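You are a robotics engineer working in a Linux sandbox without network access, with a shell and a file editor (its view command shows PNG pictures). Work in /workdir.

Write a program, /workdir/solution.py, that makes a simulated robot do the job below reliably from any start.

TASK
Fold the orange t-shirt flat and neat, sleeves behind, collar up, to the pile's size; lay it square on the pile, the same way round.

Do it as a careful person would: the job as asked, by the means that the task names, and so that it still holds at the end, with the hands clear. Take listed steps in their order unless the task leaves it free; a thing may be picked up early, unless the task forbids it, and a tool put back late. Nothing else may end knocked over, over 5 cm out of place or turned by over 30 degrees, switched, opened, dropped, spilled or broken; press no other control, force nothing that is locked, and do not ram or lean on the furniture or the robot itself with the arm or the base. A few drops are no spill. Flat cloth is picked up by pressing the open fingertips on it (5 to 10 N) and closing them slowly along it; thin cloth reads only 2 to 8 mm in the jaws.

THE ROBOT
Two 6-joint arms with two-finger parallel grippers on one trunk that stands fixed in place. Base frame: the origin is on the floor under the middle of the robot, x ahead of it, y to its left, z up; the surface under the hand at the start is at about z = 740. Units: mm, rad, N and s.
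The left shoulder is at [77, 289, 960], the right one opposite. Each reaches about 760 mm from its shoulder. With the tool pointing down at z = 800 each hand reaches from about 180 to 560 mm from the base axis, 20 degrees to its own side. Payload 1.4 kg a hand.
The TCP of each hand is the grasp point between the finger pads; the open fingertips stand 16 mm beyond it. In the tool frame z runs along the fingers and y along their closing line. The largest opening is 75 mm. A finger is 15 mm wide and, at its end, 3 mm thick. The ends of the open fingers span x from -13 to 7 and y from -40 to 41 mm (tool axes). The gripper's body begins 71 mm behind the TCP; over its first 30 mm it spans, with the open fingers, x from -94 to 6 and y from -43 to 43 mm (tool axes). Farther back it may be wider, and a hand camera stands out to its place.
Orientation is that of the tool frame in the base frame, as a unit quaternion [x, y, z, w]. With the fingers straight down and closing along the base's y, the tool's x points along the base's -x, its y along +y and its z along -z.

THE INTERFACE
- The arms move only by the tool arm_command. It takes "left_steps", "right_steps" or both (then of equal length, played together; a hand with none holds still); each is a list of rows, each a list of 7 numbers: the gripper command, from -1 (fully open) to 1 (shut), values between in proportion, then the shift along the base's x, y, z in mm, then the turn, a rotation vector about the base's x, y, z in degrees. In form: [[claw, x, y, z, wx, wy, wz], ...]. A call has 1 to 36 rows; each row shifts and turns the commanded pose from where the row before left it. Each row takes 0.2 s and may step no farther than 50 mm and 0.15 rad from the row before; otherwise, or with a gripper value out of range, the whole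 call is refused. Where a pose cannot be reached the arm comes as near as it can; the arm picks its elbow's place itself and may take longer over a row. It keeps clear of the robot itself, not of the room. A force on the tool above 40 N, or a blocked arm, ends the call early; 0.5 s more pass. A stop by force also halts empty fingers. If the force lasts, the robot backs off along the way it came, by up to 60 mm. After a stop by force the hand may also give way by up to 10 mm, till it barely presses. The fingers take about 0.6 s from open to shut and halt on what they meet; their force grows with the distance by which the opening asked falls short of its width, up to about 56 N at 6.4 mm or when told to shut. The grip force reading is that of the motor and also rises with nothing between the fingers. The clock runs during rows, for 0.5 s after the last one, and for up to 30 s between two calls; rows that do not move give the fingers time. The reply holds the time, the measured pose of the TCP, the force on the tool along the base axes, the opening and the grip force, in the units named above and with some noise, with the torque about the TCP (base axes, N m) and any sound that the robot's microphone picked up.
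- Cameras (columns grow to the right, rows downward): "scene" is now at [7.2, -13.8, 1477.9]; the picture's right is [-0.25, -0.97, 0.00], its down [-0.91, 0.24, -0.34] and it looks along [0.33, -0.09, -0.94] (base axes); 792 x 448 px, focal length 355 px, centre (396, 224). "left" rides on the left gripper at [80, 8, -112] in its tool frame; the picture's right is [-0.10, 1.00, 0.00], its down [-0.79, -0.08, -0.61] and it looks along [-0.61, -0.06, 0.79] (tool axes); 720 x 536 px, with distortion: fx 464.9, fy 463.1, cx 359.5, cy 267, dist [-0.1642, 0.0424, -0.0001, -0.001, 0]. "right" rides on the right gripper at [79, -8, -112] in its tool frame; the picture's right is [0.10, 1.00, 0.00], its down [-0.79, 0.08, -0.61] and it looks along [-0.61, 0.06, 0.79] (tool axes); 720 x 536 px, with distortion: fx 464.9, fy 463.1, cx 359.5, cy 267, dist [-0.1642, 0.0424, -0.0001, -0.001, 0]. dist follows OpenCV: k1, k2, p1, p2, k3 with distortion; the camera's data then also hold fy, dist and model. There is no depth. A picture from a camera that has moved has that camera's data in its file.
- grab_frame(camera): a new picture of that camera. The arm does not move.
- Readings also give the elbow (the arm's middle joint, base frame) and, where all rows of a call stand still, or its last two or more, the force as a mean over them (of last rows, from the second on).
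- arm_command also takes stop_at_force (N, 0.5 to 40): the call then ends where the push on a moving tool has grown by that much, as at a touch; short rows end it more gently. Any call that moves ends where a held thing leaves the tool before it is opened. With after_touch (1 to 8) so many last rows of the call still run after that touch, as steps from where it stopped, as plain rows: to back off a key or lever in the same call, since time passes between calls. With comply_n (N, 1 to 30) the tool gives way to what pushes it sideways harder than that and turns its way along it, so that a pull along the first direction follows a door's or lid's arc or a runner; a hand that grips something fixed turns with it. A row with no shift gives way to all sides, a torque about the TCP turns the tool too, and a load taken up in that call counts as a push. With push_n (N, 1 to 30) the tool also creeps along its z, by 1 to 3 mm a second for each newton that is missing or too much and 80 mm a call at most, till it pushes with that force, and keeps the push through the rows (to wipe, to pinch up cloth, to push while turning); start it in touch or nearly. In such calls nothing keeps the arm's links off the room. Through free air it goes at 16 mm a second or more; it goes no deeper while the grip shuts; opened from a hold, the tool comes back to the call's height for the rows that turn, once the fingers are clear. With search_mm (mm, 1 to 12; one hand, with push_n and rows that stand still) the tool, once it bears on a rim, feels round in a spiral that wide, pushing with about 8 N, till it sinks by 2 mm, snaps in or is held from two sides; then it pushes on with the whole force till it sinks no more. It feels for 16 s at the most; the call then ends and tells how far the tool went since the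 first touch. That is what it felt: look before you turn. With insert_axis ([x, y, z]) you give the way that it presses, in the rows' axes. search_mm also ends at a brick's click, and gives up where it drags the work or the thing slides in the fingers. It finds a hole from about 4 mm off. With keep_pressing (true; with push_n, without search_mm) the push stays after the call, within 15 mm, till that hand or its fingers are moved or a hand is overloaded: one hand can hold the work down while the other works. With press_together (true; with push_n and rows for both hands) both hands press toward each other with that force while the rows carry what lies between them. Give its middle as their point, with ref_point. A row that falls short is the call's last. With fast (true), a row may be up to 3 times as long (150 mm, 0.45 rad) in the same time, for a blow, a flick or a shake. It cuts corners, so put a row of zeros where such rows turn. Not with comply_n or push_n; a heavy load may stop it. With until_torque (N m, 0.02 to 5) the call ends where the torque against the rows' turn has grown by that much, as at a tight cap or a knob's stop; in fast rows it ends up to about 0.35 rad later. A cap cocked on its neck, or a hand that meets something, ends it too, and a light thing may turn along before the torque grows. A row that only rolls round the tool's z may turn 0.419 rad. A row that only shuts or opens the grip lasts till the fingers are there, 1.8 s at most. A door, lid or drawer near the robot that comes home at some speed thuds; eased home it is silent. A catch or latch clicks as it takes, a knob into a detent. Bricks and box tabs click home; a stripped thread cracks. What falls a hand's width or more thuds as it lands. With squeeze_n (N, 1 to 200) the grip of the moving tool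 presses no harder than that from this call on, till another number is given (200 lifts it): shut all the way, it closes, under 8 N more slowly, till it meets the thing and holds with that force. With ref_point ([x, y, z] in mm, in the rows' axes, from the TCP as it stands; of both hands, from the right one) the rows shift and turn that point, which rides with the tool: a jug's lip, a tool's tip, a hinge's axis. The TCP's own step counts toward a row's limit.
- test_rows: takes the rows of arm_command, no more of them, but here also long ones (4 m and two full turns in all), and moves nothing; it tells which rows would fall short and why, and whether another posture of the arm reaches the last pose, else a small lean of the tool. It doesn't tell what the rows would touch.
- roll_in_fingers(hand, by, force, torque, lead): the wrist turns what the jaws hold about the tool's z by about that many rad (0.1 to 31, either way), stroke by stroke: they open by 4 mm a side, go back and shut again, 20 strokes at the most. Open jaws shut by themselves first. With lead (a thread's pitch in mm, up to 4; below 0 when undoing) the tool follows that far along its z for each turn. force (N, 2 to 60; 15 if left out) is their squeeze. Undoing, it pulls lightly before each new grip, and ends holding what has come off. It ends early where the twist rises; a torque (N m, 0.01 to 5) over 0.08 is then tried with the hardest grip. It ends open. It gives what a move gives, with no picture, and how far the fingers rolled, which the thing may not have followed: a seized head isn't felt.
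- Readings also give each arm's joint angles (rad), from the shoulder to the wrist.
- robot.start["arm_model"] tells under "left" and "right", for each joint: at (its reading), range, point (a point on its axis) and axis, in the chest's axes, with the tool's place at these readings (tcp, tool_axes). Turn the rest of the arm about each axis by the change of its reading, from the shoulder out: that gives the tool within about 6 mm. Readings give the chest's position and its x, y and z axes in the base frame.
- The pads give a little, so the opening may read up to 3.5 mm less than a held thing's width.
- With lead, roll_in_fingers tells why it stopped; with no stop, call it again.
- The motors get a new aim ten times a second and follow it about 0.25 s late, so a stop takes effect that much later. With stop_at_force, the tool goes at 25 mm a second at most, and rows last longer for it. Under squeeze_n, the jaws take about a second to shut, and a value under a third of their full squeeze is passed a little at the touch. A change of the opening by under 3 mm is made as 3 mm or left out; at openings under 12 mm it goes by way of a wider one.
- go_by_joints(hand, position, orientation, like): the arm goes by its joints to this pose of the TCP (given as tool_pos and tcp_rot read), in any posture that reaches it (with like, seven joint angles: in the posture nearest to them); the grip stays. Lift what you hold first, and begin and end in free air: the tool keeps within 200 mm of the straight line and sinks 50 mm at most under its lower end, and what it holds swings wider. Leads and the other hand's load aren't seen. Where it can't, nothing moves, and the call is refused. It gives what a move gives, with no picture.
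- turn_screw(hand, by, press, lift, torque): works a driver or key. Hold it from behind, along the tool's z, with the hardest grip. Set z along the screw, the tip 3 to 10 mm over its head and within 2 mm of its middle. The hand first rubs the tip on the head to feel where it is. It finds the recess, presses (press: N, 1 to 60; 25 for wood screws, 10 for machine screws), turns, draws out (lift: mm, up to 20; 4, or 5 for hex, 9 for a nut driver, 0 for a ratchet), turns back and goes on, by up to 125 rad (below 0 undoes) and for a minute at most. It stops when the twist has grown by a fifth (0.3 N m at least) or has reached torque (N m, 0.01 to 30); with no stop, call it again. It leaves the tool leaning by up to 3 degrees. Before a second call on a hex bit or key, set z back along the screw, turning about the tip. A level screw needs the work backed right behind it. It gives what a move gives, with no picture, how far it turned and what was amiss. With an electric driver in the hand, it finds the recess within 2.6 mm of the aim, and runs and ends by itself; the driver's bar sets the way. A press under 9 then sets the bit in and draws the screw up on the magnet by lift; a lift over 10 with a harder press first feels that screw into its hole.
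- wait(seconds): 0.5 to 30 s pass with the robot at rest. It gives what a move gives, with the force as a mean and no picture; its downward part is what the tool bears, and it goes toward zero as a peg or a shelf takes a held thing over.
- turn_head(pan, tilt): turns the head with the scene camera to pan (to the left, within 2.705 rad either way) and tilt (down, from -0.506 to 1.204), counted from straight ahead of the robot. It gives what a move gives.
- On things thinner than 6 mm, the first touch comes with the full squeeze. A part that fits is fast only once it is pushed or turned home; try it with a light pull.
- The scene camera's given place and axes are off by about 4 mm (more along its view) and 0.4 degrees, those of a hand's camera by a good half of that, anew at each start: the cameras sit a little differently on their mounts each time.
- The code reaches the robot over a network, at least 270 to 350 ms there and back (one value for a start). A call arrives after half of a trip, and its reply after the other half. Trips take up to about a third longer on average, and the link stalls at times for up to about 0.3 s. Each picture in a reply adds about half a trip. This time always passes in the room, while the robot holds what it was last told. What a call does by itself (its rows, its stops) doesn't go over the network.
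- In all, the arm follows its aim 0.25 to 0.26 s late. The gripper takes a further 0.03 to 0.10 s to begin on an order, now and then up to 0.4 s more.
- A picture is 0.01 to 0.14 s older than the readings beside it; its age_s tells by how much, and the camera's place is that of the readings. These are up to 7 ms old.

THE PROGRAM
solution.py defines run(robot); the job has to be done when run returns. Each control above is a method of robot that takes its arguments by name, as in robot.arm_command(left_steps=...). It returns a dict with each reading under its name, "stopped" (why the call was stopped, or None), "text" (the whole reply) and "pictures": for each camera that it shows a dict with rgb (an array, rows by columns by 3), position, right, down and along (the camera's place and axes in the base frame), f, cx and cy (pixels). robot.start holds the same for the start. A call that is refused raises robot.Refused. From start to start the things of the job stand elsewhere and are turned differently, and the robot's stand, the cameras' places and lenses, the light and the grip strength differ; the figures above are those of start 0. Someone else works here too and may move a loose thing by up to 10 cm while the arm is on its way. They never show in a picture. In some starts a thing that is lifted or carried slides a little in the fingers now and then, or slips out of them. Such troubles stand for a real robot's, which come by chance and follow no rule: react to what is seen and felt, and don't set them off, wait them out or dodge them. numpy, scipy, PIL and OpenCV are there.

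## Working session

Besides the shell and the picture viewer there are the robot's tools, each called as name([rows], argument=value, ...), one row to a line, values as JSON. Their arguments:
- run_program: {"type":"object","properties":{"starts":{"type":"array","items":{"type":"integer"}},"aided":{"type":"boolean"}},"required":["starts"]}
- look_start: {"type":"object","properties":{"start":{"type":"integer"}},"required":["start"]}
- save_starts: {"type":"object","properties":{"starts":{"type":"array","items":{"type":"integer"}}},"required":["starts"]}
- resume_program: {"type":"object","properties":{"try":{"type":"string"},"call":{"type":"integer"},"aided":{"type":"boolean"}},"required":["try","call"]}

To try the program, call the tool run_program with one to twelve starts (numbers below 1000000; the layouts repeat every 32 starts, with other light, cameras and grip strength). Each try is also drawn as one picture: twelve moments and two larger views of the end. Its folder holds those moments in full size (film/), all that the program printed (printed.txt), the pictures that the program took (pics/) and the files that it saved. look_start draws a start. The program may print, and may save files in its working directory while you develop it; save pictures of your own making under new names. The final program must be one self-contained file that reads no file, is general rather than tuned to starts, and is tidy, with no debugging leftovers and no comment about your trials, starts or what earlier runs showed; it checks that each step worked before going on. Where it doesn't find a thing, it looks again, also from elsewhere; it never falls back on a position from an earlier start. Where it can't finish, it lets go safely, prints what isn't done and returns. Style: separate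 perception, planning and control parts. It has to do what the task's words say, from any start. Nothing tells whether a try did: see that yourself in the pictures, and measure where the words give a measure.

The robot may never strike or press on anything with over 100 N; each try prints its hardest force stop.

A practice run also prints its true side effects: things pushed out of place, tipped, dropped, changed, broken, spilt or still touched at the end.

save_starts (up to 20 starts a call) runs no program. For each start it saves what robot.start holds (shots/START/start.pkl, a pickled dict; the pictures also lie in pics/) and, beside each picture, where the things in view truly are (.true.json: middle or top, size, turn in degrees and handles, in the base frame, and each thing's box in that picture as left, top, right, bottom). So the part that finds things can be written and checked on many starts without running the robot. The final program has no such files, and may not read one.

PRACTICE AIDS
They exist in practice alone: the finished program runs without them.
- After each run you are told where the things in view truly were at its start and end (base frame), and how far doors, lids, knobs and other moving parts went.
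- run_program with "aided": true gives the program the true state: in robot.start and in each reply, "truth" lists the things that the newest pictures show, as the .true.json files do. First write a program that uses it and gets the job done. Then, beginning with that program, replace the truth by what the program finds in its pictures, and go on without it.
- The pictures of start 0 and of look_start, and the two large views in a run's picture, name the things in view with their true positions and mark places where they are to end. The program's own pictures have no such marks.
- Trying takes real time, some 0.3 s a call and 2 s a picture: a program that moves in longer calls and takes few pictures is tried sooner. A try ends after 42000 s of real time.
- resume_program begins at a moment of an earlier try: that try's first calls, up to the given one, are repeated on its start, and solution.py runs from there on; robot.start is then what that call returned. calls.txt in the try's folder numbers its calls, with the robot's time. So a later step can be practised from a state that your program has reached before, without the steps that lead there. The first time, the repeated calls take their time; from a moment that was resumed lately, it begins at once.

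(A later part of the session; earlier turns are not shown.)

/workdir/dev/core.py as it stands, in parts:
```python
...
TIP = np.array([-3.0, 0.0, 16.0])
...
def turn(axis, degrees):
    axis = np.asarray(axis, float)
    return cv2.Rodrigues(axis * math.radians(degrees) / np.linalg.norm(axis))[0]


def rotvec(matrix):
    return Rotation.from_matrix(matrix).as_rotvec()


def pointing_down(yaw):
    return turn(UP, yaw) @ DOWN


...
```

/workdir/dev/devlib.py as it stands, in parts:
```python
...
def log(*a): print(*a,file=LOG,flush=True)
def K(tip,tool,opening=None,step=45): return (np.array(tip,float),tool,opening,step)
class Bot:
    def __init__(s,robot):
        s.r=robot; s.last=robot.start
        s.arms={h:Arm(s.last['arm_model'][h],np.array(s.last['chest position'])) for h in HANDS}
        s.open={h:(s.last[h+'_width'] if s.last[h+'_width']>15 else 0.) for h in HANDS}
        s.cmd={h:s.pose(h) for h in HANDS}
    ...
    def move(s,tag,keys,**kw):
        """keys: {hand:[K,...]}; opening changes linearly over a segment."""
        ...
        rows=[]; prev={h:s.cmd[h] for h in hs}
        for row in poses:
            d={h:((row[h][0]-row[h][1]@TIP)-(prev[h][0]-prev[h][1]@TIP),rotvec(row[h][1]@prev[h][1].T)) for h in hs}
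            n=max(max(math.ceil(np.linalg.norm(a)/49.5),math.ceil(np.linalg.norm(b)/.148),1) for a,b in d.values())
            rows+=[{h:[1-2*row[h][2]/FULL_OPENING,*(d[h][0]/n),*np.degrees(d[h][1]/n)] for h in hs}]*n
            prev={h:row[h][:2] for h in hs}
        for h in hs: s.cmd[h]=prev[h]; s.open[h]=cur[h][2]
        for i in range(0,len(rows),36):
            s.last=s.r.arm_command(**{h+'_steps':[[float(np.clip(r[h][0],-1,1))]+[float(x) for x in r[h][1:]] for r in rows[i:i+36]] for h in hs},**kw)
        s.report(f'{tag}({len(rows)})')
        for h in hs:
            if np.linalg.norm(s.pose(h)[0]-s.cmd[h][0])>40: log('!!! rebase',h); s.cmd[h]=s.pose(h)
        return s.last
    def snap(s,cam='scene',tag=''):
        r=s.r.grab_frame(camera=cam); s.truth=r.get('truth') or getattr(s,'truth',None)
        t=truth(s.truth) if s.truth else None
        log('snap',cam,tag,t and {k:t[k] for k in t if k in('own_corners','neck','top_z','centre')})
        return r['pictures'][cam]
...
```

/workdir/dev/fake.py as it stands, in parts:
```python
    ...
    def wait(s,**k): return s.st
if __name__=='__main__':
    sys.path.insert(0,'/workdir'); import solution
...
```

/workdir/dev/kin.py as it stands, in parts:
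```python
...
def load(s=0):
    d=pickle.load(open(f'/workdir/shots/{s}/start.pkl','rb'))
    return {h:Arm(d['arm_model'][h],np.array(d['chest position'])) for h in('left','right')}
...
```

```bash
cd /workdir/runs; ls 006_start20 006_start20/pics; cat 006_start20/log.txt | cut -c1-260; for d in 006_*; do echo $d $(grep -c '!!!' $d/log.txt) $(grep '^\[' $d/log.txt | tail -1 | cut -c1-30); done
```

```text
006_start20:
calls.txt
film
film.png
log.txt
pics
printed.txt
solution.py

006_start20/pics:
000_left.json
000_left.png
000_right.json
000_right.png
000_scene.json
000_scene.png
006_scene.json
006_scene.png
010_scene.json
010_scene.png
015_scene.json
015_scene.png
016_right.json
016_right.png
018_scene.json
018_scene.png
021_scene.json
021_scene.png
026_scene.json
026_scene.png
027_right.json
027_right.png
029_scene.json
029_scene.png
032_scene.json
032_scene.png
frame [210.  86.] -3.8 local [[-0.0, 166.0], [-0.0, -166.0], [346.0, -253.0], [346.0, 253.0], [435.0, -0.0]]
{'mode': 'pinch', 'w0': 45, 'lift': 15, 'L': (330, 110), 'R': (70, -40), 'w': 45, 'H': 185, 'inw': 120, 'out': 40, 'lean': 0, 'un': 60, 'uf': 370}
[9s t=3.6] hover(7)  | l [543. 173. 762.] e[-4. -1. -0.] r[ 0.  1. -0.] F[-13.   4.   1.] w45.1 g0.1 | r [279.  44. 768.] e[1. 3. 6.] r[ 1. -0. -0.] F[3. 4. 1.] w45.4 g0.0
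[559s t=12.4] close(12)  | l [549. 169. 742.] e[ 2. -5. 21.] r[-1. -1. -0.] F[ 5. -2.  6.] w3.6 g19.0 | r [280.  47. 744.] e[ 2.  6. 22.] r[ 1. -0. -0.] F[-1. -2. 10.] w4.5 g13.2
[789s t=17.3] turn(20)  | l [314. 138. 746.] e[ 4. -2.  0.] r[-1. -0. -0.] F[ 6. -2. -3.] w3.6 g17.5 | r [ 457. -116.  750.] e[-3.  4.  4.] r[ 1. -0. -0.] F[-9. -3.  1.] w4.2 g12.5
snap scene turned {'centre': [414.0, 41.0, 744.0], 'top_z': 780.0, 'own_corners': [[283.0, -180.0, 742.0], [500.0, -201.0, 742.0], [658.0, 120.0, 742.0], [186.0, 169.0, 742.0]], 'neck': [420.0, 242.0, 742.0]}
[886s t=20.0] release(6)  | l [306. 141. 851.] e[-4.  1. -5.] r[-0.  1. -0.] F[ 0.  1. -4.] w45.1 g0.1 | r [ 456. -119.  847.] e[-4.  1. -9.] r[ 0.  1. -0.] F[ 5.  4. -1.] w44.2 g0.1
[904s t=23.9] park(15)  | l [329. 469. 892.] e[-1. -1.  2.] r[ 0. -0.  0.] F[-6. -3. -2.] w45.1 g0.1 | r [ 333. -400.  898.] e[ 3. -0. -2.] r[-0.  0.  0.] F[ 4.  0. -0.] w44.2 g0.0
snap scene rotated {'centre': [412.0, 40.0, 744.0], 'top_z': 772.0, 'own_corners': [[281.0, -183.0, 742.0], [500.0, -200.0, 742.0], [659.0, 120.0, 742.0], [171.0, 160.0, 741.0]], 'neck': [420.0, 241.0, 742.0]}
frame [ 389. -197.] 85.7 local [[6.0, 109.0], [5.0, -111.0], [336.0, -245.0], [339.0, 245.0], [439.0, 2.0]]
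[914s t=27.0] hover(9)  | l [325. 177. 766.] e[ 2. -2.  4.] r[-1. -0.  0.] F[1. 1. 2.] w45.1 g0.0 | r [ 303. -128.  765.] e[3. 2. 3.] r[ 1. -0. -0.] F[-0. -1.  3.] w44.2 g0.1
[1126s t=35.8] close(12)  | l [328. 180. 738.] e[ 5.  1. 17.] r[ 1. -1.  0.] F[-1.  0. 14.] w4.2 g15.0 | r [ 303. -130.  739.] e[ 3.  0. 18.] r[-0. -1. -0.] F[-2.  1. 15.] w3.9 g10.3
[1193s t=38.5] lift(9)  | l [442. 170. 927.] e[-1. -0.  2.] r[ 0. -1.  0.] F[-6.  2. -2.] w4.2 g14.4 | r [ 418. -139.  925.] e[-1.  0. -0.] r[-0. -1. -0.] F[-9. -5. -3.] w3.9 g9.8
snap scene lifted {'centre': [462.0, 41.0, 826.0], 'top_z': 948.0, 'own_corners': [[408.0, -188.0, 922.0], [513.0, -188.0, 742.0], [634.0, 146.0, 742.0], [415.0, 142.0, 795.0]], 'neck': [460.0, 237.0, 866.0]}
snap right  {'centre': [462.0, 41.0, 826.0], 'top_z': 948.0, 'own_corners': [[408.0, -188.0, 922.0], [513.0, -188.0, 742.0], [634.0, 146.0, 742.0], [419.0, 142.0, 794.0]], 'neck': [460.0, 237.0, 866.0]}
[1280s t=42.5] drape(10)  | l [288. 182. 756.] e[ 5. -0.  4.] r[-0. -1. -0.] F[2. 1. 4.] w4.2 g14.1 | r [ 264. -126.  754.] e[4. 1. 2.] r[ 0. -1.  0.] F[ 0. -1.  2.] w3.9 g9.6
snap scene draped {'centre': [389.0, 51.0, 747.0], 'top_z': 777.0, 'own_corners': [[254.0, -175.0, 748.0], [517.0, -181.0, 742.0], [612.0, 166.0, 742.0], [367.0, 137.0, 741.0]], 'neck': [358.0, 251.0, 742.0]}
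[1332s t=45.2] release(6)  | l [282. 185. 857.] e[-1.  3. -5.] r[ 1.  1. -0.] F[ 0.  0. -3.] w30.2 g0.1 | r [ 259. -130.  857.] e[-0. -3. -5.] r[-0.  0.  0.] F[-0. -1. -1.] w29.7 g0.0
[1337s t=47.2] park(6)  | l [329. 472. 891.] e[-1.  2.  1.] r[ 1. -0. -0.] F[-3. -2.  0.] w30.2 g0.1 | r [ 329. -401.  899.] e[-1. -1. -1.] r[-0. -0. -0.] F[-5.  2. -2.] w29.7 g0.1
snap scene folded {'centre': [388.0, 51.0, 745.0], 'top_z': 764.0, 'own_corners': [[251.0, -174.0, 742.0], [517.0, -181.0, 742.0], [612.0, 166.0, 742.0], [367.0, 137.0, 741.0]], 'neck': [360.0, 251.0, 742.0]}
frame [ 353. -179.] 89.1 local [[4.0, 102.0], [1.0, -164.0], [349.0, -254.0], [316.0, -9.0], [430.0, -1.0]]
[1346s t=50.3] hover(9)  | l [457. 188. 770.] e[ 4. -1.  8.] r[-0. -1. -0.] F[-1.  0.  3.] w45.1 g0.1 | r [ 452. -119.  767.] e[4. 2. 5.] r[ 1. -1. -0.] F[3. 2. 1.] w44.8 g0.3
[1521s t=59.1] close(12)  | l [457. 190. 739.] e[ 4.  0. 18.] r[ 0. -1.  0.] F[ 0. -0.  8.] w4.2 g16.5 | r [ 454. -118.  739.] e[ 5.  2. 18.] r[ 0. -1. -0.] F[-4. -2.  7.] w2.5 g10.5
[1566s t=61.8] lift(9)  | l [337. 190. 924.] e[ 4. -1. -1.] r[-0. -0. -0.] F[ 4. -1.  0.] w4.2 g16.8 | r [ 333. -117.  921.] e[ 5.  2. -4.] r[ 0. -0.  0.] F[5. 4. 2.] w2.5 g9.9
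snap scene lifted {'centre': [330.0, 63.0, 816.0], 'top_z': 943.0, 'own_corners': [[262.0, -163.0, 742.0], [346.0, -153.0, 852.0], [375.0, 180.0, 791.0], [377.0, 139.0, 741.0]], 'neck': [345.0, 249.0, 845.0]}
snap right  {'centre': [330.0, 63.0, 816.0], 'top_z': 943.0, 'own_corners': [[262.0, -163.0, 742.0], [350.0, -153.0, 853.0], [374.0, 180.0, 791.0], [377.0, 139.0, 741.0]], 'neck': [345.0, 249.0, 845.0]}
[1628s t=65.5] drape(10)  | l [456. 189. 756.] e[-2. -1.  4.] r[0. 0. 0.] F[-8.  2.  2.] w4.2 g16.2 | r [ 451. -120.  755.] e[-3.  0.  3.] r[-0.  0. -0.] F[-7. -4.  2.] w2.5 g10.5
snap scene draped {'centre': [376.0, 63.0, 750.0], 'top_z': 777.0, 'own_corners': [[262.0, -163.0, 742.0], [434.0, -134.0, 742.0], [414.0, 174.0, 741.0], [377.0, 139.0, 741.0]], 'neck': [405.0, 242.0, 742.0]}
[1677s t=68.3] release(6)  | l [454. 189. 854.] e[-4. -0. -8.] r[0. 1. 0.] F[-4.  2. -4.] w30.2 g0.1 | r [ 451. -122.  852.] e[ -3.  -1. -10.] r[-0.  1. -0.] F[-2. -1. -2.] w30.5 g0.1
[1687s t=70.6] park(7)  | l [331. 471. 888.] e[ 1.  1. -2.] r[ 0.  0. -0.] F[4. 0. 0.] w30.2 g0.1 | r [ 334. -401.  896.] e[ 4. -1. -4.] r[-0. -0. -0.] F[ 0.  1. -1.] w30.5 g0.0
snap scene folded {'centre': [377.0, 63.0, 750.0], 'top_z': 780.0, 'own_corners': [[262.0, -163.0, 742.0], [434.0, -134.0, 742.0], [414.0, 174.0, 741.0], [377.0, 139.0, 741.0]], 'neck': [405.0, 242.0, 742.0]}
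006_start11 3 [1222s t=65.8] park(8) | l [3
006_start13 0 [1390s t=60.0] park(7) | l [3
006_start20 0 [1687s t=70.6] park(7) | l [3
006_start22 0 [1448s t=65.1] park(7) | l [3
006_start24 22 [839s t=53.5] park(11) | l [3
006_start25 24 [173s t=43.8] park(13) | l [3
006_start26 0 [1746s t=80.9] park(7) | l [3
006_start29 0 [1475s t=62.6] park(7) | l [3
006_start4 0 [1400s t=63.5] park(14) | l [
006_start6 2 [1441s t=61.8] park(7) | l [3
```

```bash
cd /workdir/dev; cat > sheet.py <<'E'
# contact sheet of rectified scene pictures: sheet.py RUN cols(indices of scene pics) [starts]
import sys,glob,json,numpy as np,cv2
def rect(png,z=745,x=(150,720),y=(-300,400),s=1.):
    c=json.load(open(png[:-4]+'.json')); im=cv2.imread(png)
    X,Y=np.meshgrid(np.arange(x[1],x[0],-1/s),np.arange(y[1],y[0],-1/s),indexing='ij')
    d=np.stack([X,Y,np.full_like(X,z)],-1)-c['position']; w=d@np.array(c['along'])
    return cv2.remap(im,(c['cx']+c['f']*(d@np.array(c['right']))/w).astype('f4'),(c['cy']+c['f']*(d@np.array(c['down']))/w).astype('f4'),cv2.INTER_CUBIC)
def sheet(run,cols,starts=None,s=.55,out='/tmp/s.png',per=1,**kw):
    dirs=[f'/workdir/runs/{run}_start{k}' for k in starts] if starts else sorted(glob.glob(f'/workdir/runs/{run}_*'))
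    rows=[]
    for d in dirs:
        P=sorted(glob.glob(d+'/pics/*_scene.png')); r=[]
        for c in cols:
            ok=-len(P)<=c<len(P); im=rect(P[c if ok else 0],s=s,**kw)*ok
            im=im.astype('u1'); cv2.putText(im,d.split('start')[-1]+':'+str(c),(4,16),0,.55,(0,0,0),2); r.append(im)
        rows.append(np.hstack(r))
    while len(rows)%per: rows.append(rows[0]*0)
    cv2.imwrite(out,np.vstack([np.hstack(rows[i:i+per]) for i in range(0,len(rows),per)]))
if __name__=='__main__':
    sheet(sys.argv[1],eval(sys.argv[2]),eval(sys.argv[3]) if len(sys.argv)>3 else None)
E
python3 -c "
from sheet import *
sheet('006',[2,5,8],[29,20,13,4,6,22,26,11],s=.48,per=2)"; cd ../runs; for s in 25 24 6 11; do echo == $s; grep -B1 -A1 -m2 'TEXT' 006_start$s/log.txt | cut -c1-420; done
```

```text
== 25
[8s t=3.5] hover(9)  | l [525. 109. 861.] e[-41.  10.  99.] r[-0. -1.  5.] F[-7.  2. -1.] w45.1 g0.0 | r [285.  87. 841.] e[  2. -20.  79.] r[ 1. -0. -1.] F[ -6. -10.  -1.] w45.1 g0.0
   TEXT ['left hand out of reach, approached as far as the arm can: row 7 (row 7: the arm would meet the other arm; short by 46.0 mm and 0.087 rad)', 'right hand out of reach, approached as far as the arm can: row 7 (row 7: the arm would meet the other arm; short by 22.0 mm and 0.017 rad)']
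!!! rebase left
--
[12s t=4.8] close(23)  | l [530. 107. 845.] e[-36.   7. 124.] r[-0. -0.  4.] F[-11.   4.  -2.] w45.1 g0.2 | r [287.  90. 829.] e[  3. -17. 107.] r[ 1. -0. -1.] F[3. 4. 1.] w45.1 g0.1
   TEXT ['left hand out of reach, approached as far as the arm can: row 2 (row 2: the arm would meet the other arm; short by 3.0 mm and 0.0 rad)']
!!! rebase left
== 24
[15s t=4.2] hover(9)  | l [560. 240. 833.] e[-2. -0. 71.] r[-0. -3.  0.] F[-15.   2.  -2.] w61.6 g0.1 | r [290. 128. 829.] e[  3. -17.  67.] r[ 1. -0. -1.] F[ -8. -16.  -2.] w60.4 g0.1
   TEXT ['right hand out of reach, approached as far as the arm can: row 7 (row 7: the arm would meet the other arm; short by 6.0 mm and 0.0 rad)', 'the left forearm leant on something, up to 11 N']
!!! rebase left
--
[527s t=15.6] close(21)  | l [578. 240. 748.] e[15. -0. 27.] r[-1. -3.  0.] F[-20.   3.   4.] w0.0 g0.1 | r [281. 136. 745.] e[ -6. -10.  24.] r[-2.  2. -0.] F[-0. -5. 11.] w3.8 g8.8
   TEXT ['the left forearm leant on something, up to 15 N']
[595s t=16.9] turn(14)  | l [565. 242. 769.] e[285.  88.  23.] r[  2.  -5. -74.] F[ 0. -0. -1.] w0.0 g0.0 | r [282. 136. 747.] e[-78. 262.   1.] r[ -2.   0. -88.] F[6. 7. 0.] w3.8 g8.8
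== 6
[1070s t=37.4] drape(10)  | l [293. 194. 768.] e[15. -3. 16.] r[-0. -1.  0.] F[1. 1. 3.] w4.2 g59.5 | r [ 205. -101.  771.] e[21. -3. 19.] r[ 0. -1.  0.] F[ 1. -0.  4.] w1.8 g59.1
   TEXT ["right hand out of reach, approached as far as the arm can: row 9 (row 9: the arm would meet the robot's body; short by 6.0 mm and 0.0 rad)"]
snap scene draped {'centre': [359.0, 52.0, 750.0], 'top_z': 788.0, 'own_corners': [[219.0, -151.0, 760.0], [378.0, -171.0, 743.0], [586.0, 102.0, 742.0], [326.0, 138.0, 741.0]], 'neck': [366.0, 252.0, 744.0]}
[1112s t=39.5] release(6) stopped in row 3 (right hand): the arm was blocked (arm near the robot's body); the commanded pose is now the measured one | l [293. 194. 767.] e[ 16.  -3. -95.] r[-0. -1.  0.] F[ 0.  0. -1.] w30.3 g0.0 | r [ 204. -103.  770.] e[ 20.  -4. -92.] r[ 0. -1.  0.] F[0. 0. 0.] w29.7 g0.0
   TEXT ['stops so far: 1', "stopped in row 3 (right hand): the arm was blocked (arm near the robot's body); the commanded pose is now the measured one"]
!!! rebase left
== 11
[57s t=4.8] hover(9) stopped in row 9 (left hand): the force on the tool passed its limit at 46 N (the readings are from after the stop); the commanded pose is now the measured one | l [626. 241. 780.] e[-1. -4. 18.] r[ 0. -2.  0.] F[-5.  0. -2.] w45.1 g0.1 | r [404.  39. 776.] e[-1. -0. 14.] r[ 0. -0. -0.] F[-2. -2. -1.] w45.6 g0.2
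   TEXT ['stops so far: 1, the hardest at 46 N', 'stopped in row 9 (left hand): the force on the tool passed its limit at 46 N (the readings are from after the stop); the commanded pose is now the measured one']
[510s t=13.8] close(12)  | l [630. 242. 754.] e[ 3. -3. 32.] r[ 0. -3.  0.] F[ 5. -1.  4.] w4.3 g52.3 | r [408.  43. 746.] e[ 3.  3. 25.] r[ 1. -1. -0.] F[-2.  0.  2.] w1.1 g0.1
   TEXT ['stops so far: 1, the hardest at 46 N']
[712s t=18.5] turn(19)  | l [297. 125. 765.] e[ 7. -4. 19.] r[ 2. -1. -1.] F[ 3. -0. -1.] w4.1 g51.8 | r [ 461. -117.  769.] e[ 1.  4. 23.] r[ 1. -0. -0.] F[-8. -3.  1.] w0.0 g40.1
```

View /tmp/s.png

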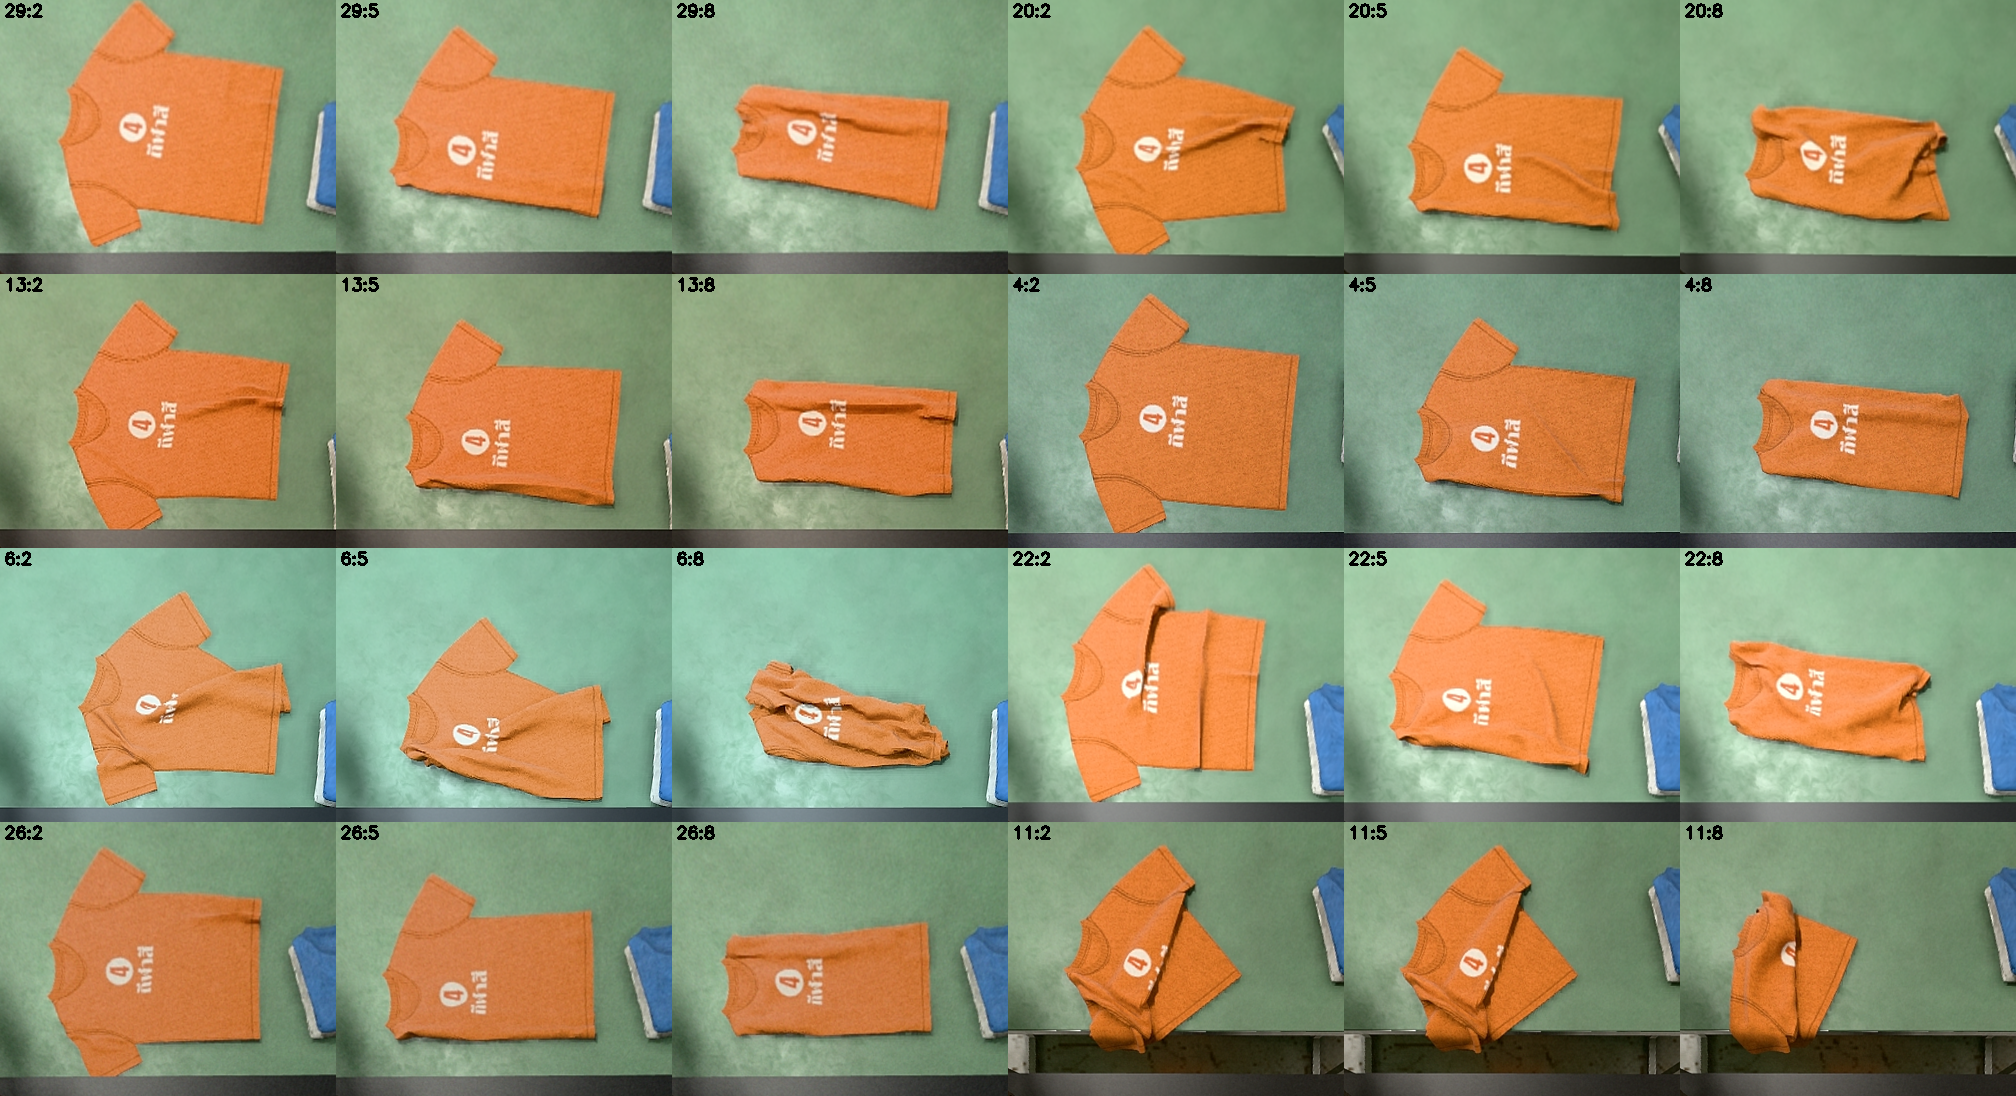

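```bash
cd /workdir/runs; for s in 26 4 29 13; do echo == $s; grep -E 'close|snap scene (lifted|draped|folded)|frame' 006_start$s/log.txt | sed -E "s/'centre'.*'own_corners'//; s/\.0//g; s/ r\[[^]]*\]//g" | cut -c1-200; done; cd ../dev; python3 - <<'E'
import cv2,glob,numpy as np
from sheet import *
R=[]
for s in (26,4):
    d=f'/workdir/runs/006_start{s}/pics/'
    P=sorted(glob.glob(d+'*_right.png'))[1:]; S=sorted(glob.glob(d+'*_scene.png'))
    R.append(np.hstack([cv2.resize(cv2.imread(p),(600,447)) for p in P]+[rect(S[-1],s=447/330,x=(230,560),y=(-230,320))]))
cv2.imwrite('/tmp/a.png',np.vstack(R))
E
```

```text
== 26
frame [233.  75.] 5.5 local [[-0, 166], [-0, -166], [346, -253], [346, 253], [434, -0]]
[320s t=9.7] close(12)  | l [594. 259. 743.] e[ 7. -1. 21.] F[ 6. -0.  7.] w2.2 g51.2 | r [299.  -8. 744.] e[ 6. 11. 23.] F[-1. -0. 11.] w3.1 g51.4
frame [ 410. -151.] 88.8 local [[1, 146], [2, -149], [342, -244], [349, 239], [431, 8]]
[1170s t=41.4] close(12)  | l [329. 223. 741.] e[ 5.  2. 20.] F[-3. -1. 19.] w3.5 g51.1 | r [320. -86. 740.] e[ 3.  3. 19.] F[-2. -1. 12.] w4 g12.1
snap scene lifted {: [[398, -146, 851], [552, -144, 743], [634, 193, 742], [388, 195, 755]], 'neck': [431, 280, 827]}
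snap scene draped {: [[307, -145, 742], [535, -138, 743], [606, 202, 742], [379, 172, 741]], 'neck': [350, 282, 742]}
snap scene folded {: [[308, -145, 742], [535, -138, 743], [606, 202, 742], [380, 172, 741]], 'neck': [351, 282, 742]}
frame [ 369. -150.] 92.3 local [[8, 60], [5, -167], [342, -252], [321, -25], [433, -0]]
[1586s t=69.9] close(12)  | l [453. 225. 742.] e[ 5.  2. 20.] F[-4.  1. 10.] w4.2 g13 | r [464. -85. 740.] e[ 4.  1. 19.] F[-4. -2.  7.] w3.5 g19
snap scene lifted {: [[316, -143, 742], [394, -141, 843], [389, 197, 751], [388, 170, 741]], 'neck': [345, 279, 810]}
snap scene draped {: [[317, -143, 742], [453, -137, 742], [388, 191, 741], [388, 170, 741]], 'neck': [380, 278, 742]}
snap scene folded {: [[317, -143, 742], [454, -138, 742], [388, 191, 741], [388, 170, 741]], 'neck': [380, 277, 742]}
== 4
frame [193.  28.] -2 local [[-0, 167], [-0, -167], [346, -252], [346, 253], [434, -0]]
frame [ 396. -206.] 83.6 local [[1, 162], [6, -164], [340, -251], [347, 253], [431, 1]]
[739s t=25.7] close(12)  | l [345. 172. 738.] e[ 2.  0. 16.] F[-4.  1. 13.] w3.8 g11.3 | r [ 316. -136.  743.] e[ 8. -0. 21.] F[-3. -1. 15.] w4.3 g12.5
snap scene lifted {: [[407, -203, 881], [523, -218, 744], [659, 111, 742], [425, 120, 795]], 'neck': [479, 215, 845]}
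snap scene draped {: [[294, -194, 742], [504, -215, 753], [632, 121, 743], [360, 108, 741]], 'neck': [391, 227, 742]}
snap scene folded {: [[297, -194, 742], [504, -215, 753], [632, 121, 742], [360, 108, 741]], 'neck': [391, 227, 742]}
frame [ 341. -199.] 83.6 local [[-0, 45], [2, -163], [350, -253], [307, 16], [428, -2]]
[1199s t=50.7] close(12)  | l [482. 159. 738.] e[ 5.  0. 17.] F[-1.  0.  6.] w3.8 g17.8 | r [ 450. -149.  743.] e[ 8.  1. 21.] F[-1. -1.  9.] w4.1 g12.9
snap scene lifted {: [[303, -197, 742], [339, -180, 871], [404, 136, 793], [365, 105, 741]], 'neck': [360, 228, 835]}
snap scene draped {: [[304, -196, 742], [438, -191, 742], [453, 103, 741], [365, 105, 741]], 'neck': [419, 219, 742]}
snap scene folded {: [[305, -196, 742], [440, -191, 742], [451, 103, 741], [364, 104, 741]], 'neck': [419, 219, 742]}
== 29
frame [205.  41.] 1.6 local [[-0, 167], [0, -167], [346, -253], [346, 253], [434, 0]]
frame [ 402. -175.] 80.7 local [[2, 160], [9, -164], [337, -249], [348, 252], [430, 1]]
[786s t=26.6] close(12)  | l [386. 204. 743.] e[18. -2. 21.] F[-3.  1. 14.] w4.2 g12.3 | r [322. -98. 740.] e[ 4.  2. 18.] F[-1. -1. 11.] w3.4 g18.7
snap scene lifted {: [[421, -174, 871], [533, -194, 742], [667, 139, 743], [465, 166, 785]], 'neck': [504, 243, 849]}
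snap scene draped {: [[315, -155, 742], [517, -183, 743], [647, 151, 743], [406, 169, 741]], 'neck': [407, 266, 742]}
snap scene folded {: [[316, -154, 742], [517, -183, 742], [647, 151, 742], [407, 170, 741]], 'neck': [410, 265, 742]}
frame [ 353. -162.] 82.7 local [[4, 38], [0, -165], [348, -252], [337, -11], [431, -2]]
[1280s t=50.6] close(12)  | l [507. 192. 744.] e[13. -1. 23.] F[-0.  0.  8.] w3.8 g9 | r [ 459. -113.  740.] e[ 5.  2. 19.] F[-1. -1.  8.] w3 g52.6
snap scene lifted {: [[319, -155, 742], [349, -156, 875], [413, 177, 786], [419, 169, 741]], 'neck': [381, 265, 831]}
snap scene draped {: [[320, -156, 742], [444, -171, 742], [443, 167, 750], [419, 168, 741]], 'neck': [452, 248, 742]}
snap scene folded {: [[320, -156, 741], [445, -171, 741], [443, 167, 750], [419, 168, 741]], 'neck': [449, 248, 742]}
== 13
frame [207. -11.] -1.4 local [[-0, 167], [-0, -166], [346, -252], [346, 252], [434, 0]]
[537s t=11.8] close(10)  | l [543.  88. 742.] e[ 3. -3. 19.] F[-8.  4.  6.] w2.6 g55.6 | r [278. -48. 742.] e[ 2.  4. 20.] F[-4. -5. 14.] w5.9 g6.3
frame [ 391. -200.] 85.5 local [[9, 142], [3, -146], [338, -246], [339, 249], [437, 1]]
[909s t=29.7] close(10)  | l [329. 178. 738.] e[ 4.  1. 16.] F[-3.  0. 14.] w2.9 g54.8 | r [ 304. -129.  741.] e[ 3.  3. 18.] F[-3.  1. 15.] w3.1 g54.8
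snap scene lifted {: [[406, -191, 897], [528, -204, 742], [644, 134, 742], [412, 144, 796]], 'neck': [459, 229, 845]}
snap scene draped {: [[265, -181, 742], [522, -198, 742], [619, 146, 742], [365, 132, 741]], 'neck': [372, 238, 742]}
snap scene folded {: [[260, -179, 742], [522, -198, 742], [620, 146, 742], [365, 132, 741]], 'neck': [372, 238, 742]}
frame [ 357. -193.] 88.1 local [[11, 97], [1, -165], [348, -252], [325, 2], [432, -1]]
[1174s t=47.7] close(10)  | l [470. 174. 738.] e[ 7.  0. 16.] F[0. 0. 7.] w2.9 g54.8 | r [ 458. -133.  741.] e[ 5.  3. 18.] F[-4. -0.  8.] w2.9 g55.3
snap scene lifted {: [[265, -182, 742], [349, -190, 864], [384, 146, 784], [368, 129, 741]], 'neck': [350, 235, 836]}
snap scene draped {: [[263, -183, 742], [437, -190, 741], [433, 137, 741], [368, 128, 741]], 'neck': [407, 233, 742]}
snap scene folded {: [[263, -183, 742], [436, -190, 741], [433, 137, 741], [368, 128, 741]], 'neck': [407, 233, 742]}
```

View /tmp/a.png

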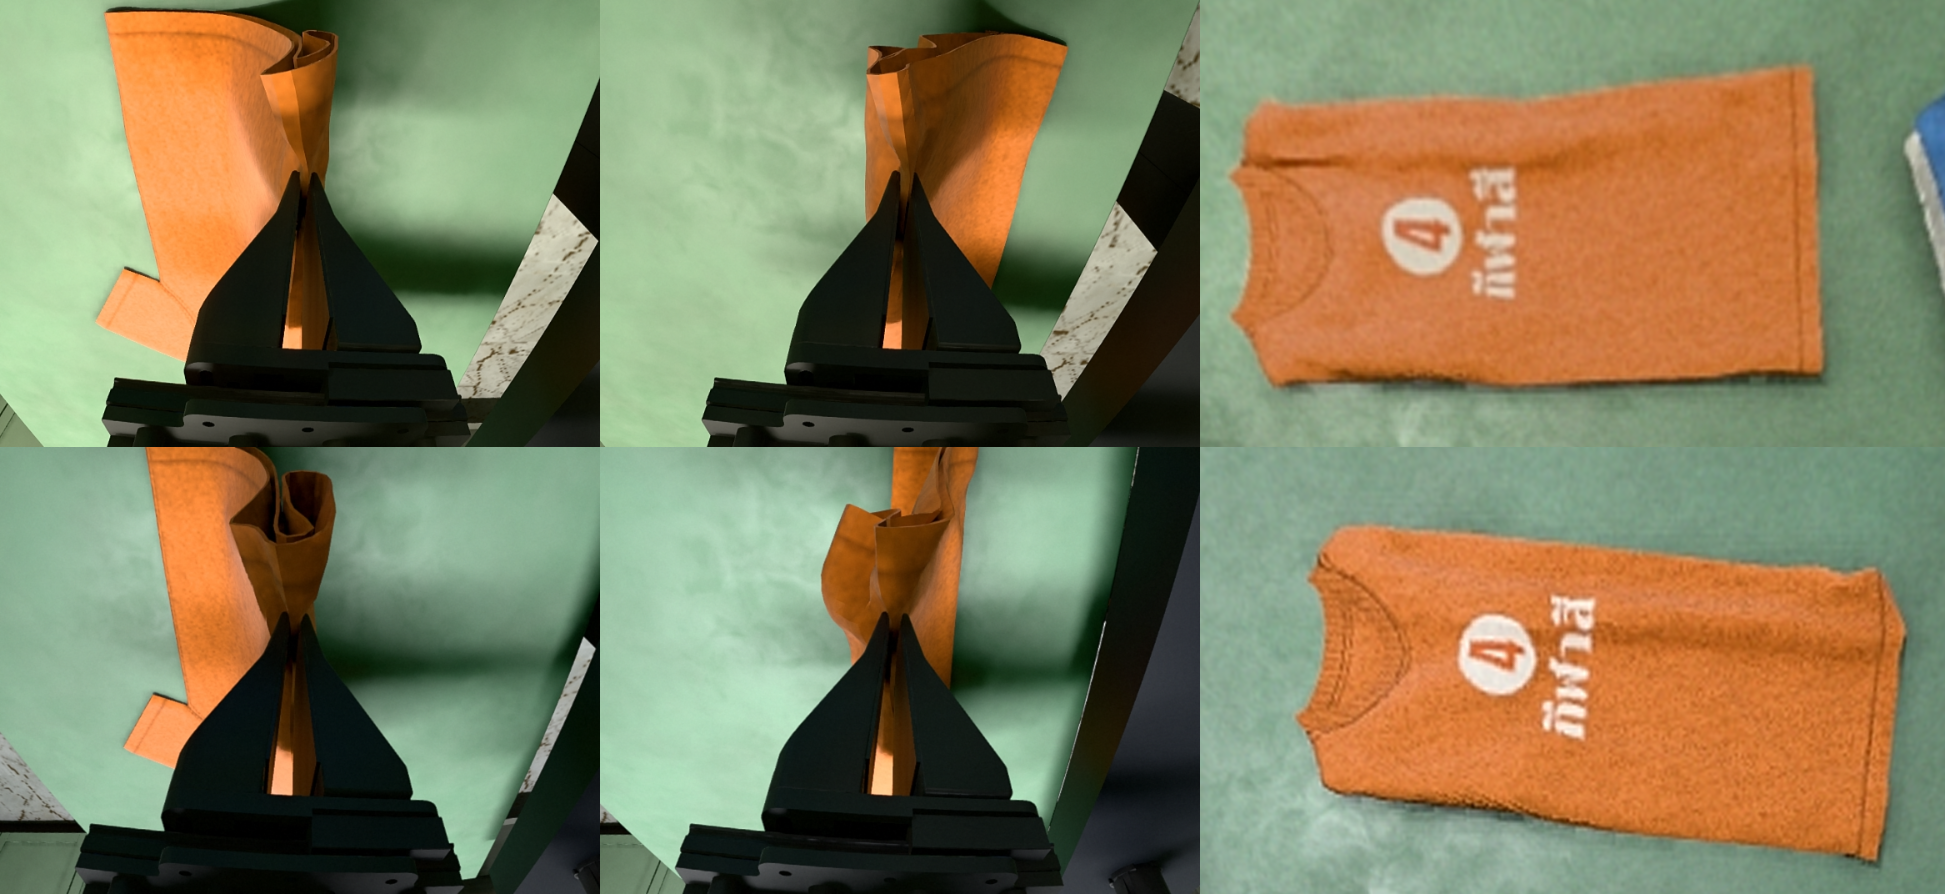

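```bash
cd /workdir/dev; cat ../runs/006_start26/calls.txt | tr '\n' ';' | sed 's/arm_command/A/g; s/grab_frame/G/g'; echo; cat > e5.py <<'E'
import re
def run(robot):
    b=Bot(robot)
    b.move('p',{'left':[K((330,470,890),pointing_down(-60),0)],'right':[K((400,-300,900),pointing_down(0),0)]})
    first=True
    for yaw in (-90,90,0):
      for tilt in (20,0,-20):
        o=f'yaw {yaw} tilt {tilt}: '
        for y,z in ((-480,795),(-390,795),(-300,795),(-120,750),(-120,890)):
            R=turn([0,1,0],-tilt)@pointing_down(yaw); p=np.array([330.,y,z])
            p0,R0=b.cmd['right']
            rows=[[1,*((p-R@TIP)-(p0-R0@TIP)),*np.degrees(rotvec(R@R0.T))]]+[[1,-10,0,0,0,0,0]]*20
            r=robot.test_rows(right_steps=[[float(x) for x in q] for q in rows])
            t=r['text']
            if first: log(t[:1500]); log([k for k in r]); first=False
            m=re.search(r'rows? (\d+)([^\n]{0,90})',t)
            o+=f" ({y},{z})->"+(f"{340-10*int(m.group(1))}{'B' if 'body' in t else 'R'}" if m else 'ok')
        log(o)
E
cat core.py devlib.py e5.py > ../solution.py
```

```text
1 1.6 s turn_head;2 4.2 s A;3 9.7 s A;4 13.5 s A;5 13.8 s G;6 16.3 s A;7 20.3 s A;8 20.6 s G;9 23.4 s A;10 41.4 s A;11 43.6 s A;12 43.9 s G;13 44.4 s G;14 47.1 s A;15 47.5 s G;16 54.4 s A;17 56.6 s A;18 56.9 s G;19 61.1 s A;20 69.9 s A;21 72.1 s A;22 72.4 s G;23 72.9 s G;24 75.5 s A;25 75.8 s G;26 78.5 s A;27 80.9 s A;28 81.2 s G;
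```

run_program(starts=[13])

```text
start 13: the program ran to its end; ended at 18 s after 46 calls; force stops 0; side effects: none; picture: runs/007_start13/film.png
truly, at the start (base frame, mm): orange t-shirt middle [438.0, -16.0, 742.0], its own corners (two of the hem, then the upper outer ends) [[211.0, 156.0, 742.0], [203.0, -177.0, 742.0], [547.0, -271.0, 743.0], [559.0, 233.0, 743.0]], the middle of its top edge [641.0, -21.0, 742.0], 100% lying open; folded blue t-shirt middle [293.0, -383.0, 771.0], turned -85.0 degrees; folded white t-shirt middle [294.0, -377.0, 750.0], turned -88.0 degrees
truly, at the end (base frame, mm): orange t-shirt middle [438.0, -16.0, 742.0], its own corners (two of the hem, then the upper outer ends) [[211.0, 156.0, 742.0], [203.0, -177.0, 742.0], [547.0, -271.0, 743.0], [559.0, 233.0, 743.0]], the middle of its top edge [641.0, -21.0, 742.0], 100% lying open; folded blue t-shirt middle [293.0, -383.0, 771.0], turned -85.0 degrees; folded white t-shirt middle [294.0, -377.0, 750.0], turned -88.0 degrees
```

```bash
cd /workdir/runs; cat 007_start13/log.txt | cut -c1-900
```

```text
[8s t=2.3] p(8)  | l [324. 468. 890.] e[-6. -2. -0.] r[-0.  1.  1.] F[ 1.  0. -0.] w0.0 g42.1 | r [ 395. -299.  902.] e[-5.  1.  2.] r[ 0.  0. -0.] F[-7.  2. -3.] w0.0 g42.5
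every row is in reach
['stopped', 'text', 'every row is in reach', 'pictures']
yaw -90 tilt 20:  (-480,795)->ok (-390,795)->220B (-300,795)->220B (-120,750)->330R (-120,890)->330R
yaw -90 tilt 0:  (-480,795)->ok (-390,795)->180B (-300,795)->180B (-120,750)->310R (-120,890)->310R
yaw -90 tilt -20:  (-480,795)->ok (-390,795)->160B (-300,795)->160B (-120,750)->230R (-120,890)->230R
yaw 90 tilt 20:  (-480,795)->330R (-390,795)->220B (-300,795)->220B (-120,750)->230B (-120,890)->ok
yaw 90 tilt 0:  (-480,795)->310R (-390,795)->180B (-300,795)->180B (-120,750)->200B (-120,890)->ok
yaw 90 tilt -20:  (-480,795)->230R (-390,795)->160B (-300,795)->160B (-120,750)->170B (-120,890)->ok
yaw 0 tilt 20:  (-480,795)->ok (-390,795)->210B (-300,795)->240B (-120,750)->300B (-120,890)->ok
yaw 0 tilt 0:  (-480,795)->ok (-390,795)->170B (-300,795)->220B (-120,750)->170B (-120,890)->ok
yaw 0 tilt -20:  (-480,795)->ok (-390,795)->170B (-300,795)->170B (-120,750)->150B (-120,890)->ok
```

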